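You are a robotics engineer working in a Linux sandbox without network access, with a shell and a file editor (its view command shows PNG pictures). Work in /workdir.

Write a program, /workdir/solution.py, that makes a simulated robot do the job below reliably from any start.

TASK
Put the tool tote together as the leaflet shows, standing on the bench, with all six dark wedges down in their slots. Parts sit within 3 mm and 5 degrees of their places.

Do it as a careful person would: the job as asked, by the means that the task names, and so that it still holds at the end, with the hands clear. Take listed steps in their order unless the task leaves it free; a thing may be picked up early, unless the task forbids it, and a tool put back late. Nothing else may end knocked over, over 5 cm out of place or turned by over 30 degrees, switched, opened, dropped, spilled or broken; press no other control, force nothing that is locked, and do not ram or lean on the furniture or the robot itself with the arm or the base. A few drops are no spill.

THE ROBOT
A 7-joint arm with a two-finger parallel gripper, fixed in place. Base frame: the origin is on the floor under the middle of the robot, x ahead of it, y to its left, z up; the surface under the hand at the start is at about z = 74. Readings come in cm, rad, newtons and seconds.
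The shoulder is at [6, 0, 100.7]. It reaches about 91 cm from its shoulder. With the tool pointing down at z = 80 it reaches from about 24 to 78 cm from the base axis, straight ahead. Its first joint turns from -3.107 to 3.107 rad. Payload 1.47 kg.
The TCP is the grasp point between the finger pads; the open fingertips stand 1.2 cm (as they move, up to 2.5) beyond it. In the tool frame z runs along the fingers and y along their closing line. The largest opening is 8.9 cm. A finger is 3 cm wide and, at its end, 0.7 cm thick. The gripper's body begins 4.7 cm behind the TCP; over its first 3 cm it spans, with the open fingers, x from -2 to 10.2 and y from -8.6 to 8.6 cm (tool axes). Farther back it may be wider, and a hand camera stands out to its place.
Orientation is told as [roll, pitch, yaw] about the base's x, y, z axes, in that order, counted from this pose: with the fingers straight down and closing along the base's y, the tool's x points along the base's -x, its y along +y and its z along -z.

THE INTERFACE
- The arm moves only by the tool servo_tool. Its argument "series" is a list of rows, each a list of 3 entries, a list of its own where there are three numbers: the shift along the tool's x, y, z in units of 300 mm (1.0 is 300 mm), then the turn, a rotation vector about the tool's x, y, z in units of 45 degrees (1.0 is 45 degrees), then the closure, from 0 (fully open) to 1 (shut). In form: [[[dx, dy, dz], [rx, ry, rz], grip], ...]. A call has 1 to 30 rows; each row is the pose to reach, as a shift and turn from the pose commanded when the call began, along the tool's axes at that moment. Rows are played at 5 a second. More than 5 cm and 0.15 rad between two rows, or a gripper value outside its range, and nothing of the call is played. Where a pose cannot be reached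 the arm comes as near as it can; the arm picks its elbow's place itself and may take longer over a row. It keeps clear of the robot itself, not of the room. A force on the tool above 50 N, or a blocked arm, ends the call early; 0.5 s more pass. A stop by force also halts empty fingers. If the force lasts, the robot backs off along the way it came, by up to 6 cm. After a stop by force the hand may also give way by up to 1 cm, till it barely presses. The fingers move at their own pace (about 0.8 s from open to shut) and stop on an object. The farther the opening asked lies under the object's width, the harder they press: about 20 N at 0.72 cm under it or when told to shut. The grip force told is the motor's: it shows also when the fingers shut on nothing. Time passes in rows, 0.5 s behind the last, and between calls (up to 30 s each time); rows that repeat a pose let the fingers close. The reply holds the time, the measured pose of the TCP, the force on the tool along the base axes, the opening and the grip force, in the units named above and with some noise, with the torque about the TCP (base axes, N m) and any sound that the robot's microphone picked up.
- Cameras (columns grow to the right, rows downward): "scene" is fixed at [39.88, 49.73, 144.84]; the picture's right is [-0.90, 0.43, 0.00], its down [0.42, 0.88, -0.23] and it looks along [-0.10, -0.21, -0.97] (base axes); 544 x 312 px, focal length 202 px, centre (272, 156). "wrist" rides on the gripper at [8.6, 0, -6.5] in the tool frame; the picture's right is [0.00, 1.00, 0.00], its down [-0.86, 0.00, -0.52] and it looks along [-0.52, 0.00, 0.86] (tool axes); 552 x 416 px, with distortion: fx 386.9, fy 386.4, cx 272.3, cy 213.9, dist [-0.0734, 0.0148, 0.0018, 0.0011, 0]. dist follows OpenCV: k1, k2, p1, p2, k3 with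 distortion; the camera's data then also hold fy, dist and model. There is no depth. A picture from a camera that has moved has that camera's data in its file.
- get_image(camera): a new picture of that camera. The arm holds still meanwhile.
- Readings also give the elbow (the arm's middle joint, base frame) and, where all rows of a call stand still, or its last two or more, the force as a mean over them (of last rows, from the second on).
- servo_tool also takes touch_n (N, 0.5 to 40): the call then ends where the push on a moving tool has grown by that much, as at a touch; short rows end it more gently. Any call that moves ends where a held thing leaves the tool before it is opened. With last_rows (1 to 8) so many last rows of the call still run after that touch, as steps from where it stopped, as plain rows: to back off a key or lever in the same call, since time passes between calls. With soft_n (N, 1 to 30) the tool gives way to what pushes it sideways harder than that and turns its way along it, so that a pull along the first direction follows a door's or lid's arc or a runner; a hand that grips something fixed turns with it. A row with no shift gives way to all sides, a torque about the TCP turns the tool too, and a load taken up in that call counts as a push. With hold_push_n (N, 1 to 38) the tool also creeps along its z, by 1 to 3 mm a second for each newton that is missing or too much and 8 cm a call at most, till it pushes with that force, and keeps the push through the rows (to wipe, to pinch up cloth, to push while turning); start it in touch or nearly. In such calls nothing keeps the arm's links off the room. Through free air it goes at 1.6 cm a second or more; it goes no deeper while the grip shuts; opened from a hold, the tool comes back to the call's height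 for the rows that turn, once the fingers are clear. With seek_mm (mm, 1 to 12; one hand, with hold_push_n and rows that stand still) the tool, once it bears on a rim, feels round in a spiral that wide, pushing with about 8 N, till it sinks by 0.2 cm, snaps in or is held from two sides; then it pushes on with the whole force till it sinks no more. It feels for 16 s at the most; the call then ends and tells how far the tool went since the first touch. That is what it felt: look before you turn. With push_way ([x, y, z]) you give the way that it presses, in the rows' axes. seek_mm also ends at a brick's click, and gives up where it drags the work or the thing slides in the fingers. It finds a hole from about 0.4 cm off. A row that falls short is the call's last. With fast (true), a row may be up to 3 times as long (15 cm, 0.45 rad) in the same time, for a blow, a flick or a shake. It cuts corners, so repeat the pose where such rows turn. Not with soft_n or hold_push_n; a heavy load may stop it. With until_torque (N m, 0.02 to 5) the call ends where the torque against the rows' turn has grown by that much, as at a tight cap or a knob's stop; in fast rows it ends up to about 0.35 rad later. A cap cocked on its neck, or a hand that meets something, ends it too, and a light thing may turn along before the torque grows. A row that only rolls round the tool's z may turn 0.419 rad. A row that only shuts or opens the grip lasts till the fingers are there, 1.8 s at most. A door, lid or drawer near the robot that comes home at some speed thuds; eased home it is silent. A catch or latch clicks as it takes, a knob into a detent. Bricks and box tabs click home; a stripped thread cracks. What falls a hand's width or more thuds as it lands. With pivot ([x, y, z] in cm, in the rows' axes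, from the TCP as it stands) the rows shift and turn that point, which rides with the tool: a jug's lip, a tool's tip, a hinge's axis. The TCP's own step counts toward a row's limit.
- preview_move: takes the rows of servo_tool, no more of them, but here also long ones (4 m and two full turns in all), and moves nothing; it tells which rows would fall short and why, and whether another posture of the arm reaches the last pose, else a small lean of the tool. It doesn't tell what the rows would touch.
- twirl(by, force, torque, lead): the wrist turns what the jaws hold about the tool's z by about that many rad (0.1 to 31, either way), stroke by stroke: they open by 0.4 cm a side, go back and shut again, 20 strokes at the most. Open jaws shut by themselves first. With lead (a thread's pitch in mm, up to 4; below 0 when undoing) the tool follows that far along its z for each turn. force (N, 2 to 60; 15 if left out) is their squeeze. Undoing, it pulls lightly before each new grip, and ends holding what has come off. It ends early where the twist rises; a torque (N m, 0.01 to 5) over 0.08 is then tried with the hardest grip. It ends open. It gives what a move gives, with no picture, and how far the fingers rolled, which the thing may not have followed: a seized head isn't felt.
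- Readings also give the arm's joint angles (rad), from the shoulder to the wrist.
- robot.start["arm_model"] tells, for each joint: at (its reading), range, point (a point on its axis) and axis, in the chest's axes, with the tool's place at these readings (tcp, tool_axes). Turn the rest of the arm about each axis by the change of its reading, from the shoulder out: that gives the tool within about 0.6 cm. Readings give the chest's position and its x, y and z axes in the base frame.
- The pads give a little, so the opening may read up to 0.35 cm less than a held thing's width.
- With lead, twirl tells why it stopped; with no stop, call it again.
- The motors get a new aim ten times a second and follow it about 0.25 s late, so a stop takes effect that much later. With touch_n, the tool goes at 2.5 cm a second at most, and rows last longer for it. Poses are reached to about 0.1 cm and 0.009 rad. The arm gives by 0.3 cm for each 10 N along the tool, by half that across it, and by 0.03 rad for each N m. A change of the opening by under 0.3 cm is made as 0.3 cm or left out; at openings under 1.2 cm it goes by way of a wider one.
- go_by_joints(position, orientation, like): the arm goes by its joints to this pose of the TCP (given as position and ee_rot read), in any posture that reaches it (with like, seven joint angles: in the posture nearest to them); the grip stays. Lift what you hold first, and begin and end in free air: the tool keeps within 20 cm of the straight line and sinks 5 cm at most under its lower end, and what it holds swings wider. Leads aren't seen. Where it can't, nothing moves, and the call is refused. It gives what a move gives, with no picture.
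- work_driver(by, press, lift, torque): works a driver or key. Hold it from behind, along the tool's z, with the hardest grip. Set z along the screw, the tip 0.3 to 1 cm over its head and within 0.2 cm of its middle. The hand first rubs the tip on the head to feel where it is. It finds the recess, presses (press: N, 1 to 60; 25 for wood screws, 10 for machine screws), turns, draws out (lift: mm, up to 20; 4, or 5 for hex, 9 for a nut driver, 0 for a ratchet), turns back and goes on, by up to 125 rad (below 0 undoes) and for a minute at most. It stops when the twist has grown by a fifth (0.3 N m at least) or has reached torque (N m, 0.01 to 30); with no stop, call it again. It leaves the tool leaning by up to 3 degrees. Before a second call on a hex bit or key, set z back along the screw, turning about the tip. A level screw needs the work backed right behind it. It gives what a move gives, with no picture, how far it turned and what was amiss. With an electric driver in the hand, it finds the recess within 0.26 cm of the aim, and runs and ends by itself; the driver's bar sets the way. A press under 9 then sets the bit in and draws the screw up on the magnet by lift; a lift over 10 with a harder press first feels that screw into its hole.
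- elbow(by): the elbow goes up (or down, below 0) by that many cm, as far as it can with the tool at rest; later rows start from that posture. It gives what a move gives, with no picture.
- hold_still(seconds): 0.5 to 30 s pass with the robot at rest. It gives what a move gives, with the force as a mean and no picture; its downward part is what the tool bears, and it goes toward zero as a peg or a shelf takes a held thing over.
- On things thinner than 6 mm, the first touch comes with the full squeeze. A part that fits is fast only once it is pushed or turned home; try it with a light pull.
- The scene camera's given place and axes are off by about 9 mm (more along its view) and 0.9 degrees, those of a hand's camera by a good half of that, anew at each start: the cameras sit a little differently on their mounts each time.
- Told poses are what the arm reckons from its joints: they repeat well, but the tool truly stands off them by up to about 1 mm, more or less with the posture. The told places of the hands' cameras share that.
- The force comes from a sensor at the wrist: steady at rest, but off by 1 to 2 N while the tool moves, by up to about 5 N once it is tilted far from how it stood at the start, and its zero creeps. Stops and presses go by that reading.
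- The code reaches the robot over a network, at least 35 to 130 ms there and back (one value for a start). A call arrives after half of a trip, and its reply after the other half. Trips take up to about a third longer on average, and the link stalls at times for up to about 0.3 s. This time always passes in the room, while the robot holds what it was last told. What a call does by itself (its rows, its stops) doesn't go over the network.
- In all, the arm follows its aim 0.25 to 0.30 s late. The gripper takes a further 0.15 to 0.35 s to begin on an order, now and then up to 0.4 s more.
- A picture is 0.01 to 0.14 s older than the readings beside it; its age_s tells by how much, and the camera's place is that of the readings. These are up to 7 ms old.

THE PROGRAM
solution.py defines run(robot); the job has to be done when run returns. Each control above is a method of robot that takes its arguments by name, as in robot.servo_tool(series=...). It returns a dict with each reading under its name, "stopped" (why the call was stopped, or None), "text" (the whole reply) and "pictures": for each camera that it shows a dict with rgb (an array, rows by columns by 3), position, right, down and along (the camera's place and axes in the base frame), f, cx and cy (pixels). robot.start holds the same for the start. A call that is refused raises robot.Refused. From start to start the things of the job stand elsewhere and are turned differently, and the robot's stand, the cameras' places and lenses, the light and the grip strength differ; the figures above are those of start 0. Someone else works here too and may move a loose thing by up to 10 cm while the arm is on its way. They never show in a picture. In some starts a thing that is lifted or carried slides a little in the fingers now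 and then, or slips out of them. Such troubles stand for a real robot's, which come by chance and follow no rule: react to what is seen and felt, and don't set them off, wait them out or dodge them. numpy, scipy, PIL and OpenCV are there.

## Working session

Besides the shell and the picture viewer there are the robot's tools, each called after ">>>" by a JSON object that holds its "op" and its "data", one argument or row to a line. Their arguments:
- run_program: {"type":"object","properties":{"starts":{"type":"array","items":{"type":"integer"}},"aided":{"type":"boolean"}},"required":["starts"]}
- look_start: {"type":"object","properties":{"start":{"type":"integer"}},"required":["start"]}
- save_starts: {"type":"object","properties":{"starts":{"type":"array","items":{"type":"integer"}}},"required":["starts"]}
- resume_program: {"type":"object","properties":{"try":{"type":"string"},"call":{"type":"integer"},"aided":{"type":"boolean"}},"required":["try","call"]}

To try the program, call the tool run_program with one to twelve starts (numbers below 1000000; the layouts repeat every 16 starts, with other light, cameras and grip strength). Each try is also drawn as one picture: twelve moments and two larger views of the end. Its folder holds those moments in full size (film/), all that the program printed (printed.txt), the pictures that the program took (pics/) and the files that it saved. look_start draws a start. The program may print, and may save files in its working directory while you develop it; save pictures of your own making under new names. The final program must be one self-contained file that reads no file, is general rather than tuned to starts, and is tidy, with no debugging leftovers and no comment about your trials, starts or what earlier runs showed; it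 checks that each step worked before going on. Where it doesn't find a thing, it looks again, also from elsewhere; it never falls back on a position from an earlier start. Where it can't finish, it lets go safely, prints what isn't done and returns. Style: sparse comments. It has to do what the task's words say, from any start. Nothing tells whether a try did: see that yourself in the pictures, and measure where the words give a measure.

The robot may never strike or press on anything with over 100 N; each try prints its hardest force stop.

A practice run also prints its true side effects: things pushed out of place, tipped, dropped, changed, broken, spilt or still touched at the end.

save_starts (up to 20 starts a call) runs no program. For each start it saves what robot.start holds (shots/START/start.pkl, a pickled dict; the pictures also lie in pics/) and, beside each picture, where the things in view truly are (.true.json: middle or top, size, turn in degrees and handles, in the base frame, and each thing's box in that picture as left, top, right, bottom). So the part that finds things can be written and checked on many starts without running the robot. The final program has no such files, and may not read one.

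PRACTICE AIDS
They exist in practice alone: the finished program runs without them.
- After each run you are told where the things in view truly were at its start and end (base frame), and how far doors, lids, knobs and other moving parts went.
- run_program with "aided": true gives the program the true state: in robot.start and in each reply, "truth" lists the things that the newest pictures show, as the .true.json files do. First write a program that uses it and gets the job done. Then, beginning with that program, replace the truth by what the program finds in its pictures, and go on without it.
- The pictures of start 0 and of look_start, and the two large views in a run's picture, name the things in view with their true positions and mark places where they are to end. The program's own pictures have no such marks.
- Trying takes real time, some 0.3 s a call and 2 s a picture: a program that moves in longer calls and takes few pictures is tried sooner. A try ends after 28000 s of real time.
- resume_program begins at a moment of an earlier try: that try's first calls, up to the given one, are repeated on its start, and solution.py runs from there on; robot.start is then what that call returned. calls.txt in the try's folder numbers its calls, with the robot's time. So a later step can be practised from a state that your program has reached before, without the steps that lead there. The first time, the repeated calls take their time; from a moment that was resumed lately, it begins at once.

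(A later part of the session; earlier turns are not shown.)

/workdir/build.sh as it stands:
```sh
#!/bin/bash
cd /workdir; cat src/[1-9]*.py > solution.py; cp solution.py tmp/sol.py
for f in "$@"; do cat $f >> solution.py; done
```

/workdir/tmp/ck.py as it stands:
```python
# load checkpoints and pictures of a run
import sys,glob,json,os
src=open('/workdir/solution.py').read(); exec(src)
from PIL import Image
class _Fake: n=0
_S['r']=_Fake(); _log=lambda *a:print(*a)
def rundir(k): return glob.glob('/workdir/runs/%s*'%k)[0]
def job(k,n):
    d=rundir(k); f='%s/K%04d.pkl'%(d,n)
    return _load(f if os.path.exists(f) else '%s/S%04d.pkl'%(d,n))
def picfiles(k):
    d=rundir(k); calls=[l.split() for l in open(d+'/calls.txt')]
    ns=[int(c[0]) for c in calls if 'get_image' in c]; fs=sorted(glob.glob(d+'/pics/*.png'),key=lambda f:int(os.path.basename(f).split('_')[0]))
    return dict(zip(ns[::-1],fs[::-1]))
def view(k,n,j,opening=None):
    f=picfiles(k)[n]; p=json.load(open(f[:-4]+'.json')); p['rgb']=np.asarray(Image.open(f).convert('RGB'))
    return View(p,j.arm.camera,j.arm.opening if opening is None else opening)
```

View /workdir/tmp/v.png

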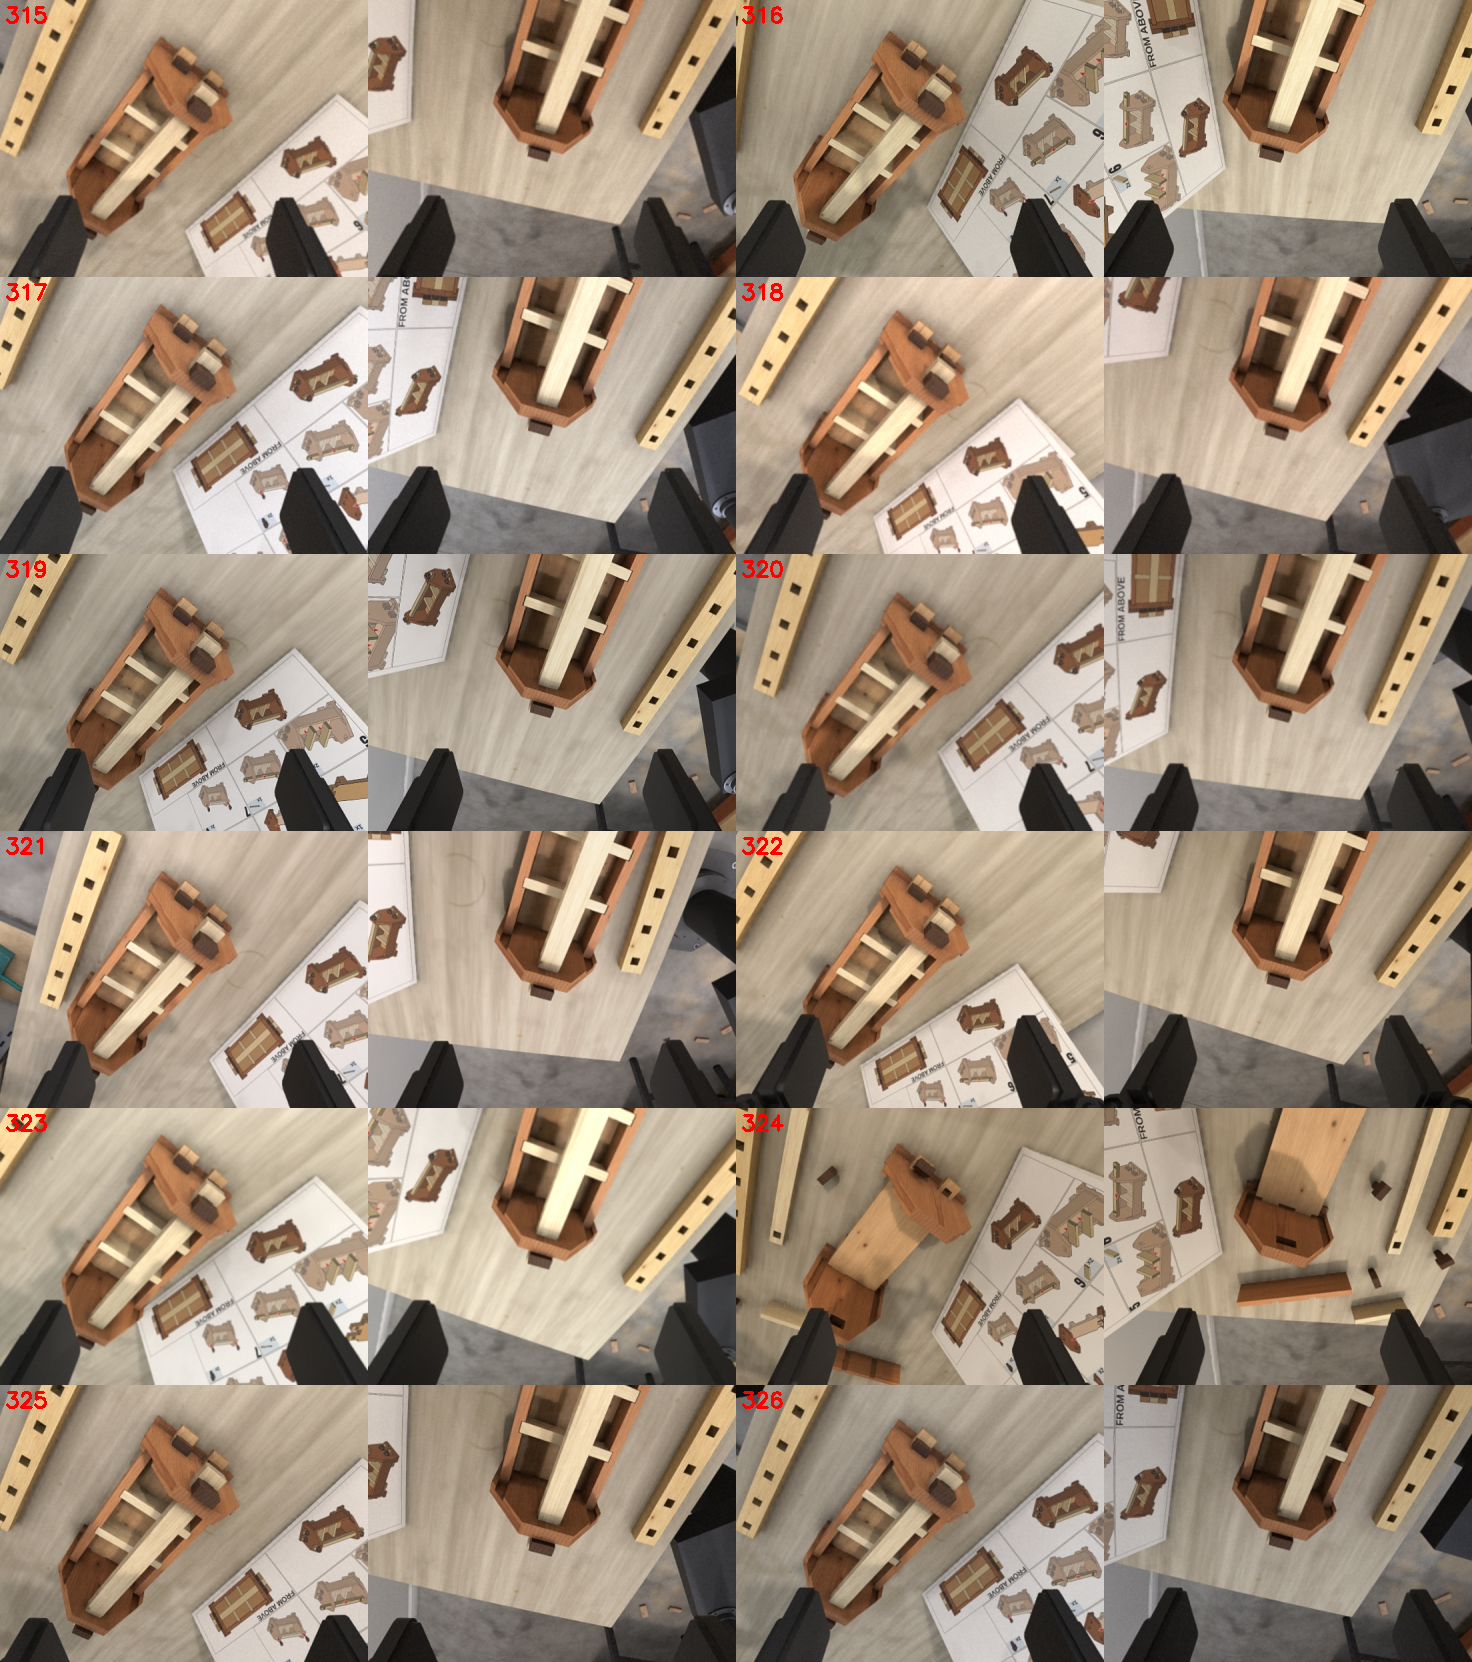

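```bash
cd /workdir; cat tmp/t34.py; cat dev.sh; cat tmp/dev.py | head -150
```

```text
exec(open('/workdir/tmp/ck.py').read())
import sys
seed=int(sys.argv[1]); N=int(sys.argv[2]); name=sys.argv[3] if len(sys.argv)>3 else 'wedge'
k='041_start298'; rng=np.random.default_rng(seed)
j=job(k,905); w=j.loose(WEDGE)[0]; w.lost=False; sh=SH[name]; w.shape=sh
t=time.time(); print(len(grasps_of(sh).G),len(grasps_of(sh,True).G),time.time()-t)
j.skyline=j.relief(j.things,7)
res=collections.Counter()
for n in range(N):
    if n==0 and seed==0 and sh is WEDGE: w.T=j.bottom.T@rigid(np.array([[.02,.34,-.94,16.95],[-1,0,-.02,.02],[0,.94,.34,.37],[0,0,0,1]])); r=3
    else:
      while True:
        r=rng.choice([0,1,1,1,1,2,3]) if sh is WEDGE else rng.integers(2)
        w.T=j.bottom.T@shift(rng.uniform(-19,19),rng.uniform(-11,11),0)@spin(rng.uniform(0,7)*Z)@sh.rests[r]
        g=min(distance_between(w,o) for o in j.things if o is not w); m=carry(inv(j.bottom.T),w.middle)
        if 0.02<g<1.5 and not (abs(m[0])<12 and abs(m[1])<5.5) and all(overlap(sh,w.T,o)==0 for o in j.tote()): break
    m=carry(inv(j.bottom.T),w.middle); t=time.time()
    a=j.plan_moving(w,[]); t1=time.time(); b=None if a else j.plan_drawing(w); t2=time.time(); c=None if a or b else j.plan_dragging(w)
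    out='move' if a else 'draw' if b else 'drag' if c is not None else 'NONE'; res[out]+=1
    if out!='move': print(r,_r(m,1),_r((inv(j.bottom.T)@w.T)[:3,2],1),out,b and (b.width,_r(b.G[:3,3],1),_r(tilts(w.T@b.G))),round(t1-t),round(t2-t1),round(time.time()-t2),flush=True)
print(res)
#!/bin/bash
# dev.sh "python config"
cd /workdir; sed "s|^#DEVCONF|$1|" tmp/dev.py > tmp/dev_built.py; ./build.sh tmp/dev_built.py; python3 -c "import ast;ast.parse(open('solution.py').read())"


# ======== dev wrapper
import pickle, os, time, traceback
RESUME = None
STOP_AFTER = None
MAX_TROUBLE = 2
#DEVCONF
class _R:
    def __init__(s, robot): s.robot, s.start, s.n, s.Refused = robot, robot.start, 0, robot.Refused
    def __getattr__(s, name):
        f = getattr(s.robot, name)
        def g(**k):
            s.n += 1
            o = f(**k)
            if name != 'get_image' and (o['stopped'] or 'out of reach' in o['text'] or 'sound' in o['text'].lower()):
                _log('  !', name, o['stopped'], [l for l in o['text'].split('\n') if 'reach' in l or 'ound' in l])
            return o
        return g
_LOG = []
_S = {'job': None, 'pic': 0, 'r': None}
def _log(*a):
    with open('log.txt', 'a') as f: f.write('%4d %s\n' % (_S['r'].n, ' '.join(str(x) for x in a).replace('np.float64', '')))
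def _r(v, n=2): return np.round(v, n).tolist()
SH = {s.name: s for s in (BOTTOM, END, SIDE, DIVIDER, HANDLE, WEDGE, STAND, LEAFLET)}
class _P(pickle.Pickler):
    def persistent_id(s, o): return o.name if isinstance(o, Shape) else 'robot' if isinstance(o, _R) else None
class _U(pickle.Unpickler):
    def persistent_load(s, i): return _S['r'] if i == 'robot' else SH[i]
    def find_class(s, m, n): return globals()[n] if n in ('Job', 'Arm', 'Thing', 'Seat', 'Camera', 'View', 'Plan', 'Chart') else super().find_class(m, n)
def _state(o): return {k: v for k, v in o.__dict__.items()}
def _save(name):
    j = _S['job']; d = _state(j); a = _state(j.arm); a['reply'] = {k: v for k, v in a['reply'].items() if k != 'pictures'}
    a['camera'] = _state(a['camera']); d['arm'] = a; d['skyline'] = None
    objs = j.things + [s for st in j.steps for s in st]
    class P(_P):
        def persistent_id(s, o):
            if isinstance(o, (Thing, Seat)): return 'obj%d' % objs.index(o)
            return _P.persistent_id(s, o)
    P(open(name, 'wb')).dump((d, [_state(o) for o in objs]))
def _load(name, n_things=16):
    objs = {}
    class U(_U):
        def persistent_load(s, i):
            if i.startswith('obj'): return objs.setdefault(int(i[3:]), object.__new__(Thing))
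            return _U.persistent_load(s, i)
    d, states = U(open(name, 'rb')).load()
    for k, st in enumerate(states):
        o = objs.setdefault(k, object.__new__(Thing)); o.__dict__.update(st)
        if 'gates' in st: o.__class__ = Seat
    j = object.__new__(Job); a = object.__new__(Arm); a.__dict__.update(d['arm']); c = Camera(); c.__dict__.update(a.camera); a.camera = c
    j.__dict__.update(d); j.arm = a
    if not hasattr(j, 'square'):
        j.set_outline(np.c_[j.outline[:, :2], j.outline[:, 0] * 0 + 74], j.facing(j.bottom.T)[:, 0])
    j.skyline = j.relief(j.things, 7)
    if not hasattr(j, 'bumps'): j.bumps = []
    if not hasattr(j, 'taken_hold'): j.taken_hold = j.hold
    for s, new in zip(sum(j.steps, []), sum(leaflet_steps(), [])):
        for k in 'short', 'rise', 'stance', 'misses': setattr(s, k, getattr(new, k))
    return j
def _overlay(j, v):
    im = cv2.resize(v.image[..., ::-1].astype(np.uint8), None, fx=2, fy=2, interpolation=cv2.INTER_CUBIC)
    for t in j.things:
        for p in (v.project(carry(t.T, t.shape.edges[v.visible(t, j.things)]))[0] * 2 + .5).round().astype(int):
            im[p[1]:p[1] + 2, p[0]:p[0] + 2] = (0, 0, 255) if t.lost else (255, 0, 255) if t is j.held else (255, 255, 0) if t in j.tote() else (0, 255, 0)
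    return im
def _wrap(cls, name, before=None, after=None):
    old = getattr(cls, name)
    def f(self, *a, **k):
        if before: before(self, *a, **k)
        o = old(self, *a, **k)
        if after: after(self, o, *a, **k)
        return o
    setattr(cls, name, f)
def _after_look(j, v, **k):
    n = _S['r'].n
    cv2.imwrite('L%04d.jpg' % n, _overlay(j, v), [1, 85]); _save('K%04d.pkl' % n)
    msg = ''
    if j.held:
        f = Fit([j.held], [v], j.things, IN_HAND / 100, v.tool, (2, 2)); h = j.hold @ _S.get('hold0', np.eye(4))
        msg = 'held %.2f/%d d%s r%s' % (f.score, f.count, _r(h[:3, 3]), _r(rotvec(h), 3))
        s = _S.get('seat')
        if s:
            left = j.depth_left(s, j.held.T); w = j.place_of(s, left); leads = [-14 * s.way + 0.8 * Z] if s.shape is HANDLE else s.leads
            msg += ' left %.2f miss %s rot %s' % (left, _r((carry(j.held.T, leads) - carry(w, leads)) @ j.bottom.T[:3, :3] * 10, 1), _r(rotvec(j.held.T @ inv(w)) @ j.bottom.T[:3, :3], 3))
    s = j.steps[4][0]
    for t in j.loose(HANDLE):
        if t is not j.held and len(j.tote()) > 10 and j.engaged(s, t.T): msg += ' bar left %.2f' % j.depth_left(s, t.T)
    f = Fit(j.tote(), [v], j.things, IN_PLAY / 100, None, (2, 2))
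    _log('look', msg, 'tote %.2f/%d' % (f.score, f.count), _r(j.bottom.T[:3, 3]), [_r(rotvec(t.T @ inv(j.bottom.T @ t.seat.T)) @ j.bottom.T[:3, 1], 3) for t in j.tote() if t.shape is END and len(j.tote()) > 10] or '', [t.shape.name for t in j.things if t.lost] or '')
def _before_next(j):
    seats = j.open_seats()
    _S['seat'] = None; _save('S%04d.pkl' % _S['r'].n)
    done = sum(bool(s.thing) for st in j.steps for s in st)
    _log('== next', seats[0].shape.name, 'done', done, 'clock', j.arm.reply.get('clock'), 'cpu', round(time.process_time()))
    if STOP_AFTER is not None and done >= STOP_AFTER: raise SystemExit
def _before_take(j, p):
    _S['hold0'] = p.G
    _log('take', p.thing.shape.name, _r(p.thing.middle, 1), 'G', _r(p.G[:3, 3]), 'tilt', _r(tilts(p.thing.T @ p.twin @ p.grip)), 'w', p.width, 'goal', _r(p.goal if np.ndim(p.goal) == 0 else p.goal[:3, 3], 1))
_wrap(Lookout, 'look', None, _after_look)
_wrap(Job, 'do_next', _before_next)
def _before_free(j):
    if _S.get('troubles', 0) > MAX_TROUBLE: raise SystemExit
_wrap(Job, 'free_hand', _before_free)
_wrap(Job, 'take', _before_take, lambda j, o, p: _log('  opening', j.arm.opening))
_wrap(Job, 'insert', lambda j, s, u: _S.update(seat=s))
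_wrap(Job, 'align', lambda j, s, g: _log('align', g, s.misses))
_wrap(Job, 'creep', lambda j, *a: _S.update(n0=_S['r'].n, F=[]), lambda j, o, *a: _log('  creep', o, 'steps', _S['r'].n - _S['n0'] - 1, 'of', _r(a[1]), 'F', [_r(-f @ a[0], 1) for f, g in _S['F']]))
_wrap(Arm, 'follow', None, lambda a, o, *x, **k: _S.setdefault('F', []).append((a.felt, np.array(a.reply['ft_force']))))
_wrap(Job, 'check', None, lambda j, o, s, t, *a: _log('check', bool(s.thing), t.lost, _r((inv(j.bottom.T @ s.T) @ t.T)[:3, 3]), _r(rotvec(inv(j.bottom.T @ s.T) @ t.T), 3)))
_wrap(Job, 'push', lambda j, s, b: _log('push', _r(j.depth_left(s, b.T))))
_wrap(Job, 'withdraw', lambda j, *a: _log('withdraw'))
_wrap(Lookout, 'candidates', None, lambda j, o, *a: _log('  cand', [(_r(f.score), int(f.count), _r(carry(f.T, a[0].middle), 1), _r(f.T[2, :3], 1)) for f in sorted(o, key=lambda f: -f.score)[:3]], 'cpu', round(time.process_time())))
_wrap(Job, 'find_tote_from_above', None, lambda j, o: _log('from above', not j.bottom.lost, _r(j.bottom.T[:3, 3])))
_wrap(Job, 'drag', lambda j, t: _log('drag', t.shape.name, _r(t.middle, 1)))
_wrap(Job, 'pass_ledge', lambda j, s: _log('pass_ledge'))
_wrap(Bench, 'low_way', None, lambda j, o, *a: _S.update(low=o))
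_wrap(Bench, 'route', lambda j, *a: _S.update(low='-'), lambda j, o, *a: j.held and _log('  route', 'short' if _S['low'] == '-' else 'NONE' if _S['low'] is None else 'low' if (o[0] + o[1])[0] is _S['low'][0] else 'OLD', len(o[0]), len(o[1]), 'top', _r(max(carry(T @ j.hold, j.held.shape.hull)[:, 2].min() for T in o[0] + o[1]) - j.level, 1)))
_wrap(Job, 'press', lambda j, *a: _log('press'))
_wrap(Job, 'set_down', lambda j, *a: _log('set_down'))
_wrap(Job, 'feed', lambda j, s, l: _log('feed', _r(l)))
_wrap(Arm, 'force', None, lambda a, o: _S.get('seat') and _S['seat'].shape is HANDLE and _log('  force', _r(o @ _S['job'].bottom.T[:3, :3]), _r(np.array(a.reply['wrist_torque']) @ _S['job'].bottom.T[:3, :3])))
_wrap(Job, 'advance', lambda j, s, l: _log('advance', _r(l)))
_wrap(Job, 'inspect', lambda j: _log('inspect'), lambda j, o: _log('  inspected', len(j.tote())))
_wrap(Lookout, 'find_again', lambda j, t, g: _log('find', t.shape.name, _r(t.middle, 1)), lambda j, o, t, g: _log('  found', _r(t.middle, 1), 'up', _r(t.T[2, :3])))
_wrap(Lookout, 'survey', None, lambda j, o: _log('survey', len(j.things), 'level', _r(j.level), 'cam', _r(j.arm.camera.offset[:3, 3])))
_oi = Trouble.__init__
Trouble.__init__ = lambda s, m: (_log('TROUBLE', m), _oi(s, m), _S.update(troubles=_S.get('troubles', 0) + (3 if 'not to be seen' in m else 1)))[1]
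_run = run
def run(robot):
    r = _S['r'] = _R(robot)
    try:
        if RESUME:
            r.n = int(RESUME[-8:-4]); j = _S['job'] = _load(RESUME); j.assemble(); j.stand_clear()
        else:
            _wrap(Job, '__init__', None, lambda j, o, rb: _S.update(job=j)); _run(r)
    except SystemExit: pass
    except Exception: _log(traceback.format_exc()); print(traceback.format_exc()[-400:])
    j = _S['job']; print('seated', sum(bool(s.thing) for st in j.steps for s in st), 'cpu', round(time.process_time()))
_wrap(Job, 'thread', lambda j, s, l: (_log('thread'), _S.update(F=[])), lambda j, o, s, l: _log('  threaded', _r(j.depth_left(s, j.held.T)), [_r(f @ j.bottom.T[:3, :3], 1) for f, g in _S['F'][-3:]], [_r(f @ j.way_out(s), 1) for f, g in _S['F']]))
_wrap(Job, 'stir', lambda j, *a: _log('  stir'))
_lw = lengthwise
def lengthwise(thing, fit, views, others):
    o = _lw(thing, fit, views, others); d = (inv(fit.T) @ o.T)[0, 3]
    if abs(d) > 0.3: _log('  lengthwise', _r(d), _r(fit.score), _r(o.score))
    return o
```

```bash
cd /workdir; sed -n 385,440p runs/046_start324/calls.txt | tr '\n' ';' ; ls runs/046_start324/pics/*wrist.png | sed 's/.*\///; s/_wrist.png//' | sort -n | tail -45 | tr '\n' ' '; cat src/30_arm.py | sed -n 95,189p
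```

```text
385 778.3 s servo_tool;386 778.4 s get_image;387 781.9 s servo_tool;388 781.9 s get_image;389 784.4 s servo_tool;390 785.8 s servo_tool;391 787.2 s servo_tool;392 788.6 s servo_tool;393 790.0 s servo_tool;394 791.5 s servo_tool;395 791.5 s get_image;396 793.9 s servo_tool;397 795.1 s servo_tool;398 796.3 s servo_tool;399 797.7 s servo_tool;400 799.1 s servo_tool;401 801.2 s servo_tool;402 803.0 s servo_tool;403 803.1 s get_image;404 805.5 s servo_tool;405 805.5 s get_image;406 809.9 s servo_tool;407 811.7 s servo_tool;408 811.8 s get_image;409 812.8 s get_image;410 815.1 s servo_tool;411 815.2 s get_image;412 818.8 s servo_tool;413 818.8 s get_image;414 822.2 s servo_tool;415 822.2 s get_image;416 825.6 s servo_tool;417 825.6 s get_image;418 828.9 s servo_tool;419 828.9 s get_image;420 832.1 s servo_tool;421 832.2 s get_image;422 835.5 s servo_tool;423 835.5 s get_image;424 837.8 s servo_tool;425 839.2 s servo_tool;426 840.6 s servo_tool;427 842.0 s servo_tool;428 843.4 s servo_tool;429 843.5 s get_image;430 845.8 s servo_tool;431 847.0 s servo_tool;432 848.2 s servo_tool;433 849.7 s servo_tool;434 851.1 s servo_tool;435 853.4 s servo_tool;436 855.2 s servo_tool;437 855.2 s get_image;438 858.2 s servo_tool;439 858.2 s get_image;440 865.3 s servo_tool;427 429 437 445 447 450 451 453 455 457 459 462 464 466 472 480 482 485 490 494 497 500 504 508 512 515 519 522 526 529 535 538 542 545 549 552 556 560 565 568 573 577 581 584 589                 return False
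        return True

    def move(self, goal, step=1.0, **options):
        return self.follow(line(self.T, goal, step, min(0.1, step / 12)), **options)

    def set_opening(self, opening):
        self.follow([self.T] * 3, opening)

    @property
    def felt(self):
        return np.array(self.reply.get('mean force', self.reply['ft_force']))

    def force(self):
        self.follow([self.T] * 3)
        return self.felt

    def by_joints(self, goal):
        self.reply = self.robot.go_by_joints(
            position=goal[:3, 3].tolist(), like=self.solve(goal)[0][0].tolist(),
            orientation=Rotation.from_matrix((goal @ DOWN)[:3, :3]).as_euler('xyz').tolist())
        self.T = self.measured

    def picture(self):
        return self.view_of('wrist', self.camera, self.opening)

    def view_of(self, name, camera, opening=None):
        return View(camera.develop(lambda: self.robot.get_image(camera=name)['pictures'][name]), camera, opening)


@functools.lru_cache(None)
def hand_solids(opening):
    knuckle, half = tip_reach(opening) - 5.9, max(5, opening / 2 + 4.15)
    return Solid(finger_blocks(opening)), Solid([
        box(-2, 2, -half, half, -9, knuckle), box(-3.8, 3.8, -5.2, 5.2, -15, -7.7), box(-5, 5, -5, 5, -31, -15),
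        box(6.8, 10.4, -2, 2, -8.8, -4.5), box(2, 8, -1, 1, -15, -7)])


def hand(opening):
    return hand_solids(round(float(opening), 1))


@functools.lru_cache(None)
def hand_skin(opening):
    fingers, body = hand(opening)
    return np.r_[skin_of(fingers.blocks, 1.3), skin_of(body.blocks, 2.4)]


def hand_gap(shape, T, opening, most):
    """How far the hand is from a shape at T in the tool's frame; its body keeps some more room."""
    fingers, body = hand(opening)
    return min(fingers.gap(shape, T, most), body.gap(shape, T, most + 0.4) - 0.4)


# For each shape: the axis that the jaws close along, the width there, spots for the pads to cover,
# and whether a corner of the pads may have to do, as on things that lie flat.
PADS = {
    BOTTOM: [(Y, 2.6, [(x, y, 3.3) for x in (12.5, -12.5) for y in (2.6, -2.6)], False)],
    END: [(X, 1.4, [(0, 0, 14.6), (0, 5, 7), (0, -5, 7)], False), (Z, 1.2, [(1.35, 0, 0.6), (-1.35, 0, 0.6)], True)],
    SIDE: [(Y, 1.2, [(x, 0, z) for x in (0, -1.3, 1.3, -6, 6, -8.8, 8.8) for z in (1.5, 3.9)], False),
           (Z, 5.4, [(x, 0, 2.7) for x in (0, -6, 6)], True)],
    DIVIDER: [(Y, 1.2, [(x, 0, z) for x in (0, -3.8, 3.8) for z in (1.4, 2.6)], False),
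              (Z, 4, [(x, 0, 2) for x in (0, -3.8, 3.8)], True)],
    HANDLE: [(Y, 2.4, [(x, 0, 0.8) for x in np.linspace(-12, 12, 17)], False),
             (Y, 2.4, [(0, 0, 0.8)], True), (Z, 1.6, [(x, 0, 0.8) for x in (0, -6, 6)], False)],
    WEDGE: [(Y, 2.4, [(0, 0, 3.2)], True), (X, 1.2, [(0, 0, 3.2)], True)],
}
MAKESHIFT_PADS = {WEDGE: [(X, 1.2, [(0, 0, 1.2)], True), (Y, 1.2, [(0, 0, 1.0)], True), (Z, 4.2, [(0, 0, 2.1)], True)]}
PAD = at_height(floor_grid((-1.35, -1.1), (1.4, 2.3), 0.18), 0)[..., [0, 2, 1]].reshape(-1, 3)
FULL_BITES = [(0, bite) for bite in (1.4, 0.9, 0.55, 0.3, 0.1)]
CORNER_BITES = list(itertools.product((0, -0.6, 0.6, -0.9, 0.9, -1.2, 1.2), (1.2, 0.8, 0.4, 0.25, 0.1, -0.05, -0.2)))


class Grasps:
    """The ways to hold a shape: tool poses in its frame, with their widths and the pads' area on it.

    Those of a family differ only in how much of the pads they use.
    """

    def __init__(self, shape, makeshift=False):
        pads = PADS[shape] + (MAKESHIFT_PADS.get(shape, []) if makeshift else [])
        turns, found, families = np.linspace(0, 2 * np.pi, 48 if shape is WEDGE else 24, endpoint=False), [], {}
        for (axis, width, spots, corner), sign, turn in itertools.product(pads, (1, -1), turns):
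            ahead = carry(spin(turn * axis), np.roll(axis, 1))
            R = np.c_[np.cross(sign * axis, ahead), sign * axis, ahead]
            for spot, (aside, bite) in itertools.product(spots, CORNER_BITES if corner else FULL_BITES):
                G = pose(R, spot) @ shift(aside, 0, bite - 2.35)
                area = 0.18 ** 2 * min(shape.inside(carry(G, PAD + y * (width / 2 - 0.1) * Y)).sum() for y in (1, -1))
                if (area > (0.5 if corner else 1.2) and hand(width)[1].gap(shape, inv(G), 0.4) >= 0.4
                        and hand(width + 0.4)[0].gap(shape, inv(G), 0.1) >= 0.1):
                    found.append((G, width, area, families.setdefault((width, sign, turn, spot), len(families))))
        self.G, self.width, self.area, self.family = map(np.array, zip(*found))


grasps_of = functools.lru_cache(None)(Grasps)
```

```bash
cd /workdir; ./dev.sh "MAX_TROUBLE=4"; cat tmp/ck.py
```

```text
# load checkpoints and pictures of a run
import sys,glob,json,os
src=open('/workdir/solution.py').read(); exec(src)
from PIL import Image
class _Fake: n=0
_S['r']=_Fake(); _log=lambda *a:print(*a)
def rundir(k): return glob.glob('/workdir/runs/%s*'%k)[0]
def job(k,n):
    d=rundir(k); f='%s/K%04d.pkl'%(d,n)
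    return _load(f if os.path.exists(f) else '%s/S%04d.pkl'%(d,n))
def picfiles(k):
    d=rundir(k); calls=[l.split() for l in open(d+'/calls.txt')]
    ns=[int(c[0]) for c in calls if 'get_image' in c]; fs=sorted(glob.glob(d+'/pics/*.png'),key=lambda f:int(os.path.basename(f).split('_')[0]))
    return dict(zip(ns[::-1],fs[::-1]))
def view(k,n,j,opening=None):
    f=picfiles(k)[n]; p=json.load(open(f[:-4]+'.json')); p['rgb']=np.asarray(Image.open(f).convert('RGB'))
    return View(p,j.arm.camera,j.arm.opening if opening is None else opening)
```

>>> {"op": "run_program", "data": {
  "starts": [324]
}}

```text
start 324: the program ran to its end; ended at 3517 s after 1966 calls; force stops 0; side effects: none; picture: runs/047_start324/film.png
truly, at the start (base frame, cm): tote bottom middle [43.8, 39.4, 76.0], turned -65.0 degrees; tote end middle [30.3, 53.0, 82.2], turned -47.0 degrees; tote end middle [67.0, 20.7, 82.2], turned 131.0 degrees; grooved side middle [25.3, 57.3, 76.7], turned 58.0 degrees; grooved side middle [74.0, 17.6, 76.7], turned 43.0 degrees; tote divider middle [9.0, 47.8, 76.0], turned 63.0 degrees; tote divider middle [55.0, 10.8, 76.0], turned -137.0 degrees; handle bar middle [28.1, 29.2, 74.8], turned 141.0 degrees; tusk wedge middle [13.1, 32.5, 76.1], turned 177.0 degrees; tusk wedge middle [17.6, 44.2, 76.1], turned 76.0 degrees; tusk wedge middle [30.7, 34.4, 76.1], turned 61.0 degrees; tusk wedge middle [35.6, 29.7, 76.1], turned 93.0 degrees; tusk wedge middle [45.8, 19.4, 76.1], turned -152.0 degrees; tusk wedge middle [47.8, 0.9, 76.1], turned -156.0 degrees; key stand middle [29.1, 19.2, 75.4], turned -45.0 degrees
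truly, at the end (base frame, cm): tote bottom middle [46.2, 34.0, 76.0], turned -63.0 degrees; tote end middle [41.2, 43.6, 82.2], turned -63.0 degrees; tote end middle [51.1, 24.4, 82.2], turned 117.0 degrees; grooved side middle [51.2, 36.5, 79.3], turned 117.0 degrees; grooved side middle [41.2, 31.3, 79.3], turned -63.0 degrees; tote divider middle [44.7, 36.9, 80.0], turned 27.0 degrees; tote divider middle [47.7, 30.9, 80.0], turned -153.0 degrees; handle bar middle [46.2, 34.0, 88.2], turned 117.0 degrees; tusk wedge middle [40.6, 44.7, 88.9], turned 117.0 degrees; tusk wedge middle [42.9, 45.9, 77.9], turned 117.0 degrees; tusk wedge middle [38.3, 43.6, 77.9], turned 117.0 degrees; leaflet middle [61.1, 57.5, 87.3], turned -38.0 degrees; key stand middle [29.1, 19.2, 75.4], turned -45.0 degrees
Trying again: the handle bar sticks.
Trying again: the handle bar sticks.
The tote is assembled.
seated 13 cpu 719
```

```bash
cd /workdir; grep -n "== next\|TROUBLE" runs/047_start324/log.txt | cut -c1-110 | awk '{$1="";print}' | tr '\n' ';' | cut -c1-5000
```

```text
 30 == next end done 0 clock 85.5 cpu 38; 49 == next end done 0 clock 143.1 cpu 50; 67 == next end done 0 clock 183.5 cpu 63; 86 == next end done 0 clock 225.4 cpu 71; 178 == next end done 1 clock 370.2 cpu 87; 200 == next end done 1 clock 411.6 cpu 91; 264 == next wedge done 2 clock 513.5 cpu 106; 300 == next wedge done 3 clock 580.6 cpu 122; 338 == next wedge done 3 clock 655.0 cpu 136; 342 == next wedge done 3 clock 663.7 cpu 137; 393 == next wedge done 4 clock 740.9 cpu 154; 440 == next wedge done 5 clock 819.3 cpu 163; 480 == next side done 6 clock 887.5 cpu 170; 542 == next side done 7 clock 992.2 cpu 176; 612 == next divider done 8 clock 1117.8 cpu 198; 661 == next divider done 9 clock 1206.6 cpu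 208; 743 == next handle bar done 10 clock 1337.3 cpu 221; 969 TROUBLE the handle bar sticks; 972 == next handle bar done 10 clock 1697.2 cpu 296; TROUBLE the handle bar sticks; == next handle bar done 10 clock 1789.9 cpu 315; == next handle bar done 10 clock 1890.2 cpu 335; == next handle bar done 10 clock 1977.1 cpu 356; == next handle bar done 10 clock 2078.0 cpu 377; == next handle bar done 10 clock 2179.0 cpu 399; == next handle bar done 10 clock 2273.4 cpu 422; == next handle bar done 10 clock 2411.1 cpu 465; == next handle bar done 10 clock 2561.0 cpu 509; == next handle bar done 10 clock 2662.6 cpu 534; == next handle bar done 10 clock 2686.3 cpu 538; == next handle bar done 10 clock 2781.9 cpu 567; == next handle bar done 10 clock 2871.8 cpu 585; == next handle bar done 10 clock 3116.0 cpu 645; == next handle bar done 10 clock 3288.8 cpu 679; == next wedge done 11 clock 3317.7 cpu 685; == next wedge done 12 clock 3389.3 cpu 691;
```

```bash
cd /workdir; export OMP_NUM_THREADS=1; cat > tmp/t40.py <<'E'
exec(open('/workdir/tmp/ck.py').read())
pf=picfiles('046_start324')
ns=[n for n in sorted(pf) if 380<=n<=441 and 'wrist' in pf[n]]
print(ns)
ims=[]
for n in ns:
    im=cv2.imread(pf[n]); im=cv2.resize(im,(414,312),interpolation=cv2.INTER_AREA); cv2.putText(im,str(n),(5,22),0,.7,(0,0,255),2); ims.append(im)
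ims+=[ims[0]*0]*(-len(ims)%4)
cv2.imwrite('tmp/v.png',np.vstack([np.hstack(ims[i:i+4]) for i in range(0,len(ims),4)]))
E
python3 tmp/t40.py
```

```text
[380, 382, 384, 386, 388, 395, 403, 405, 408, 409, 411, 413, 415, 417, 419, 421, 423, 429, 437, 439]
```

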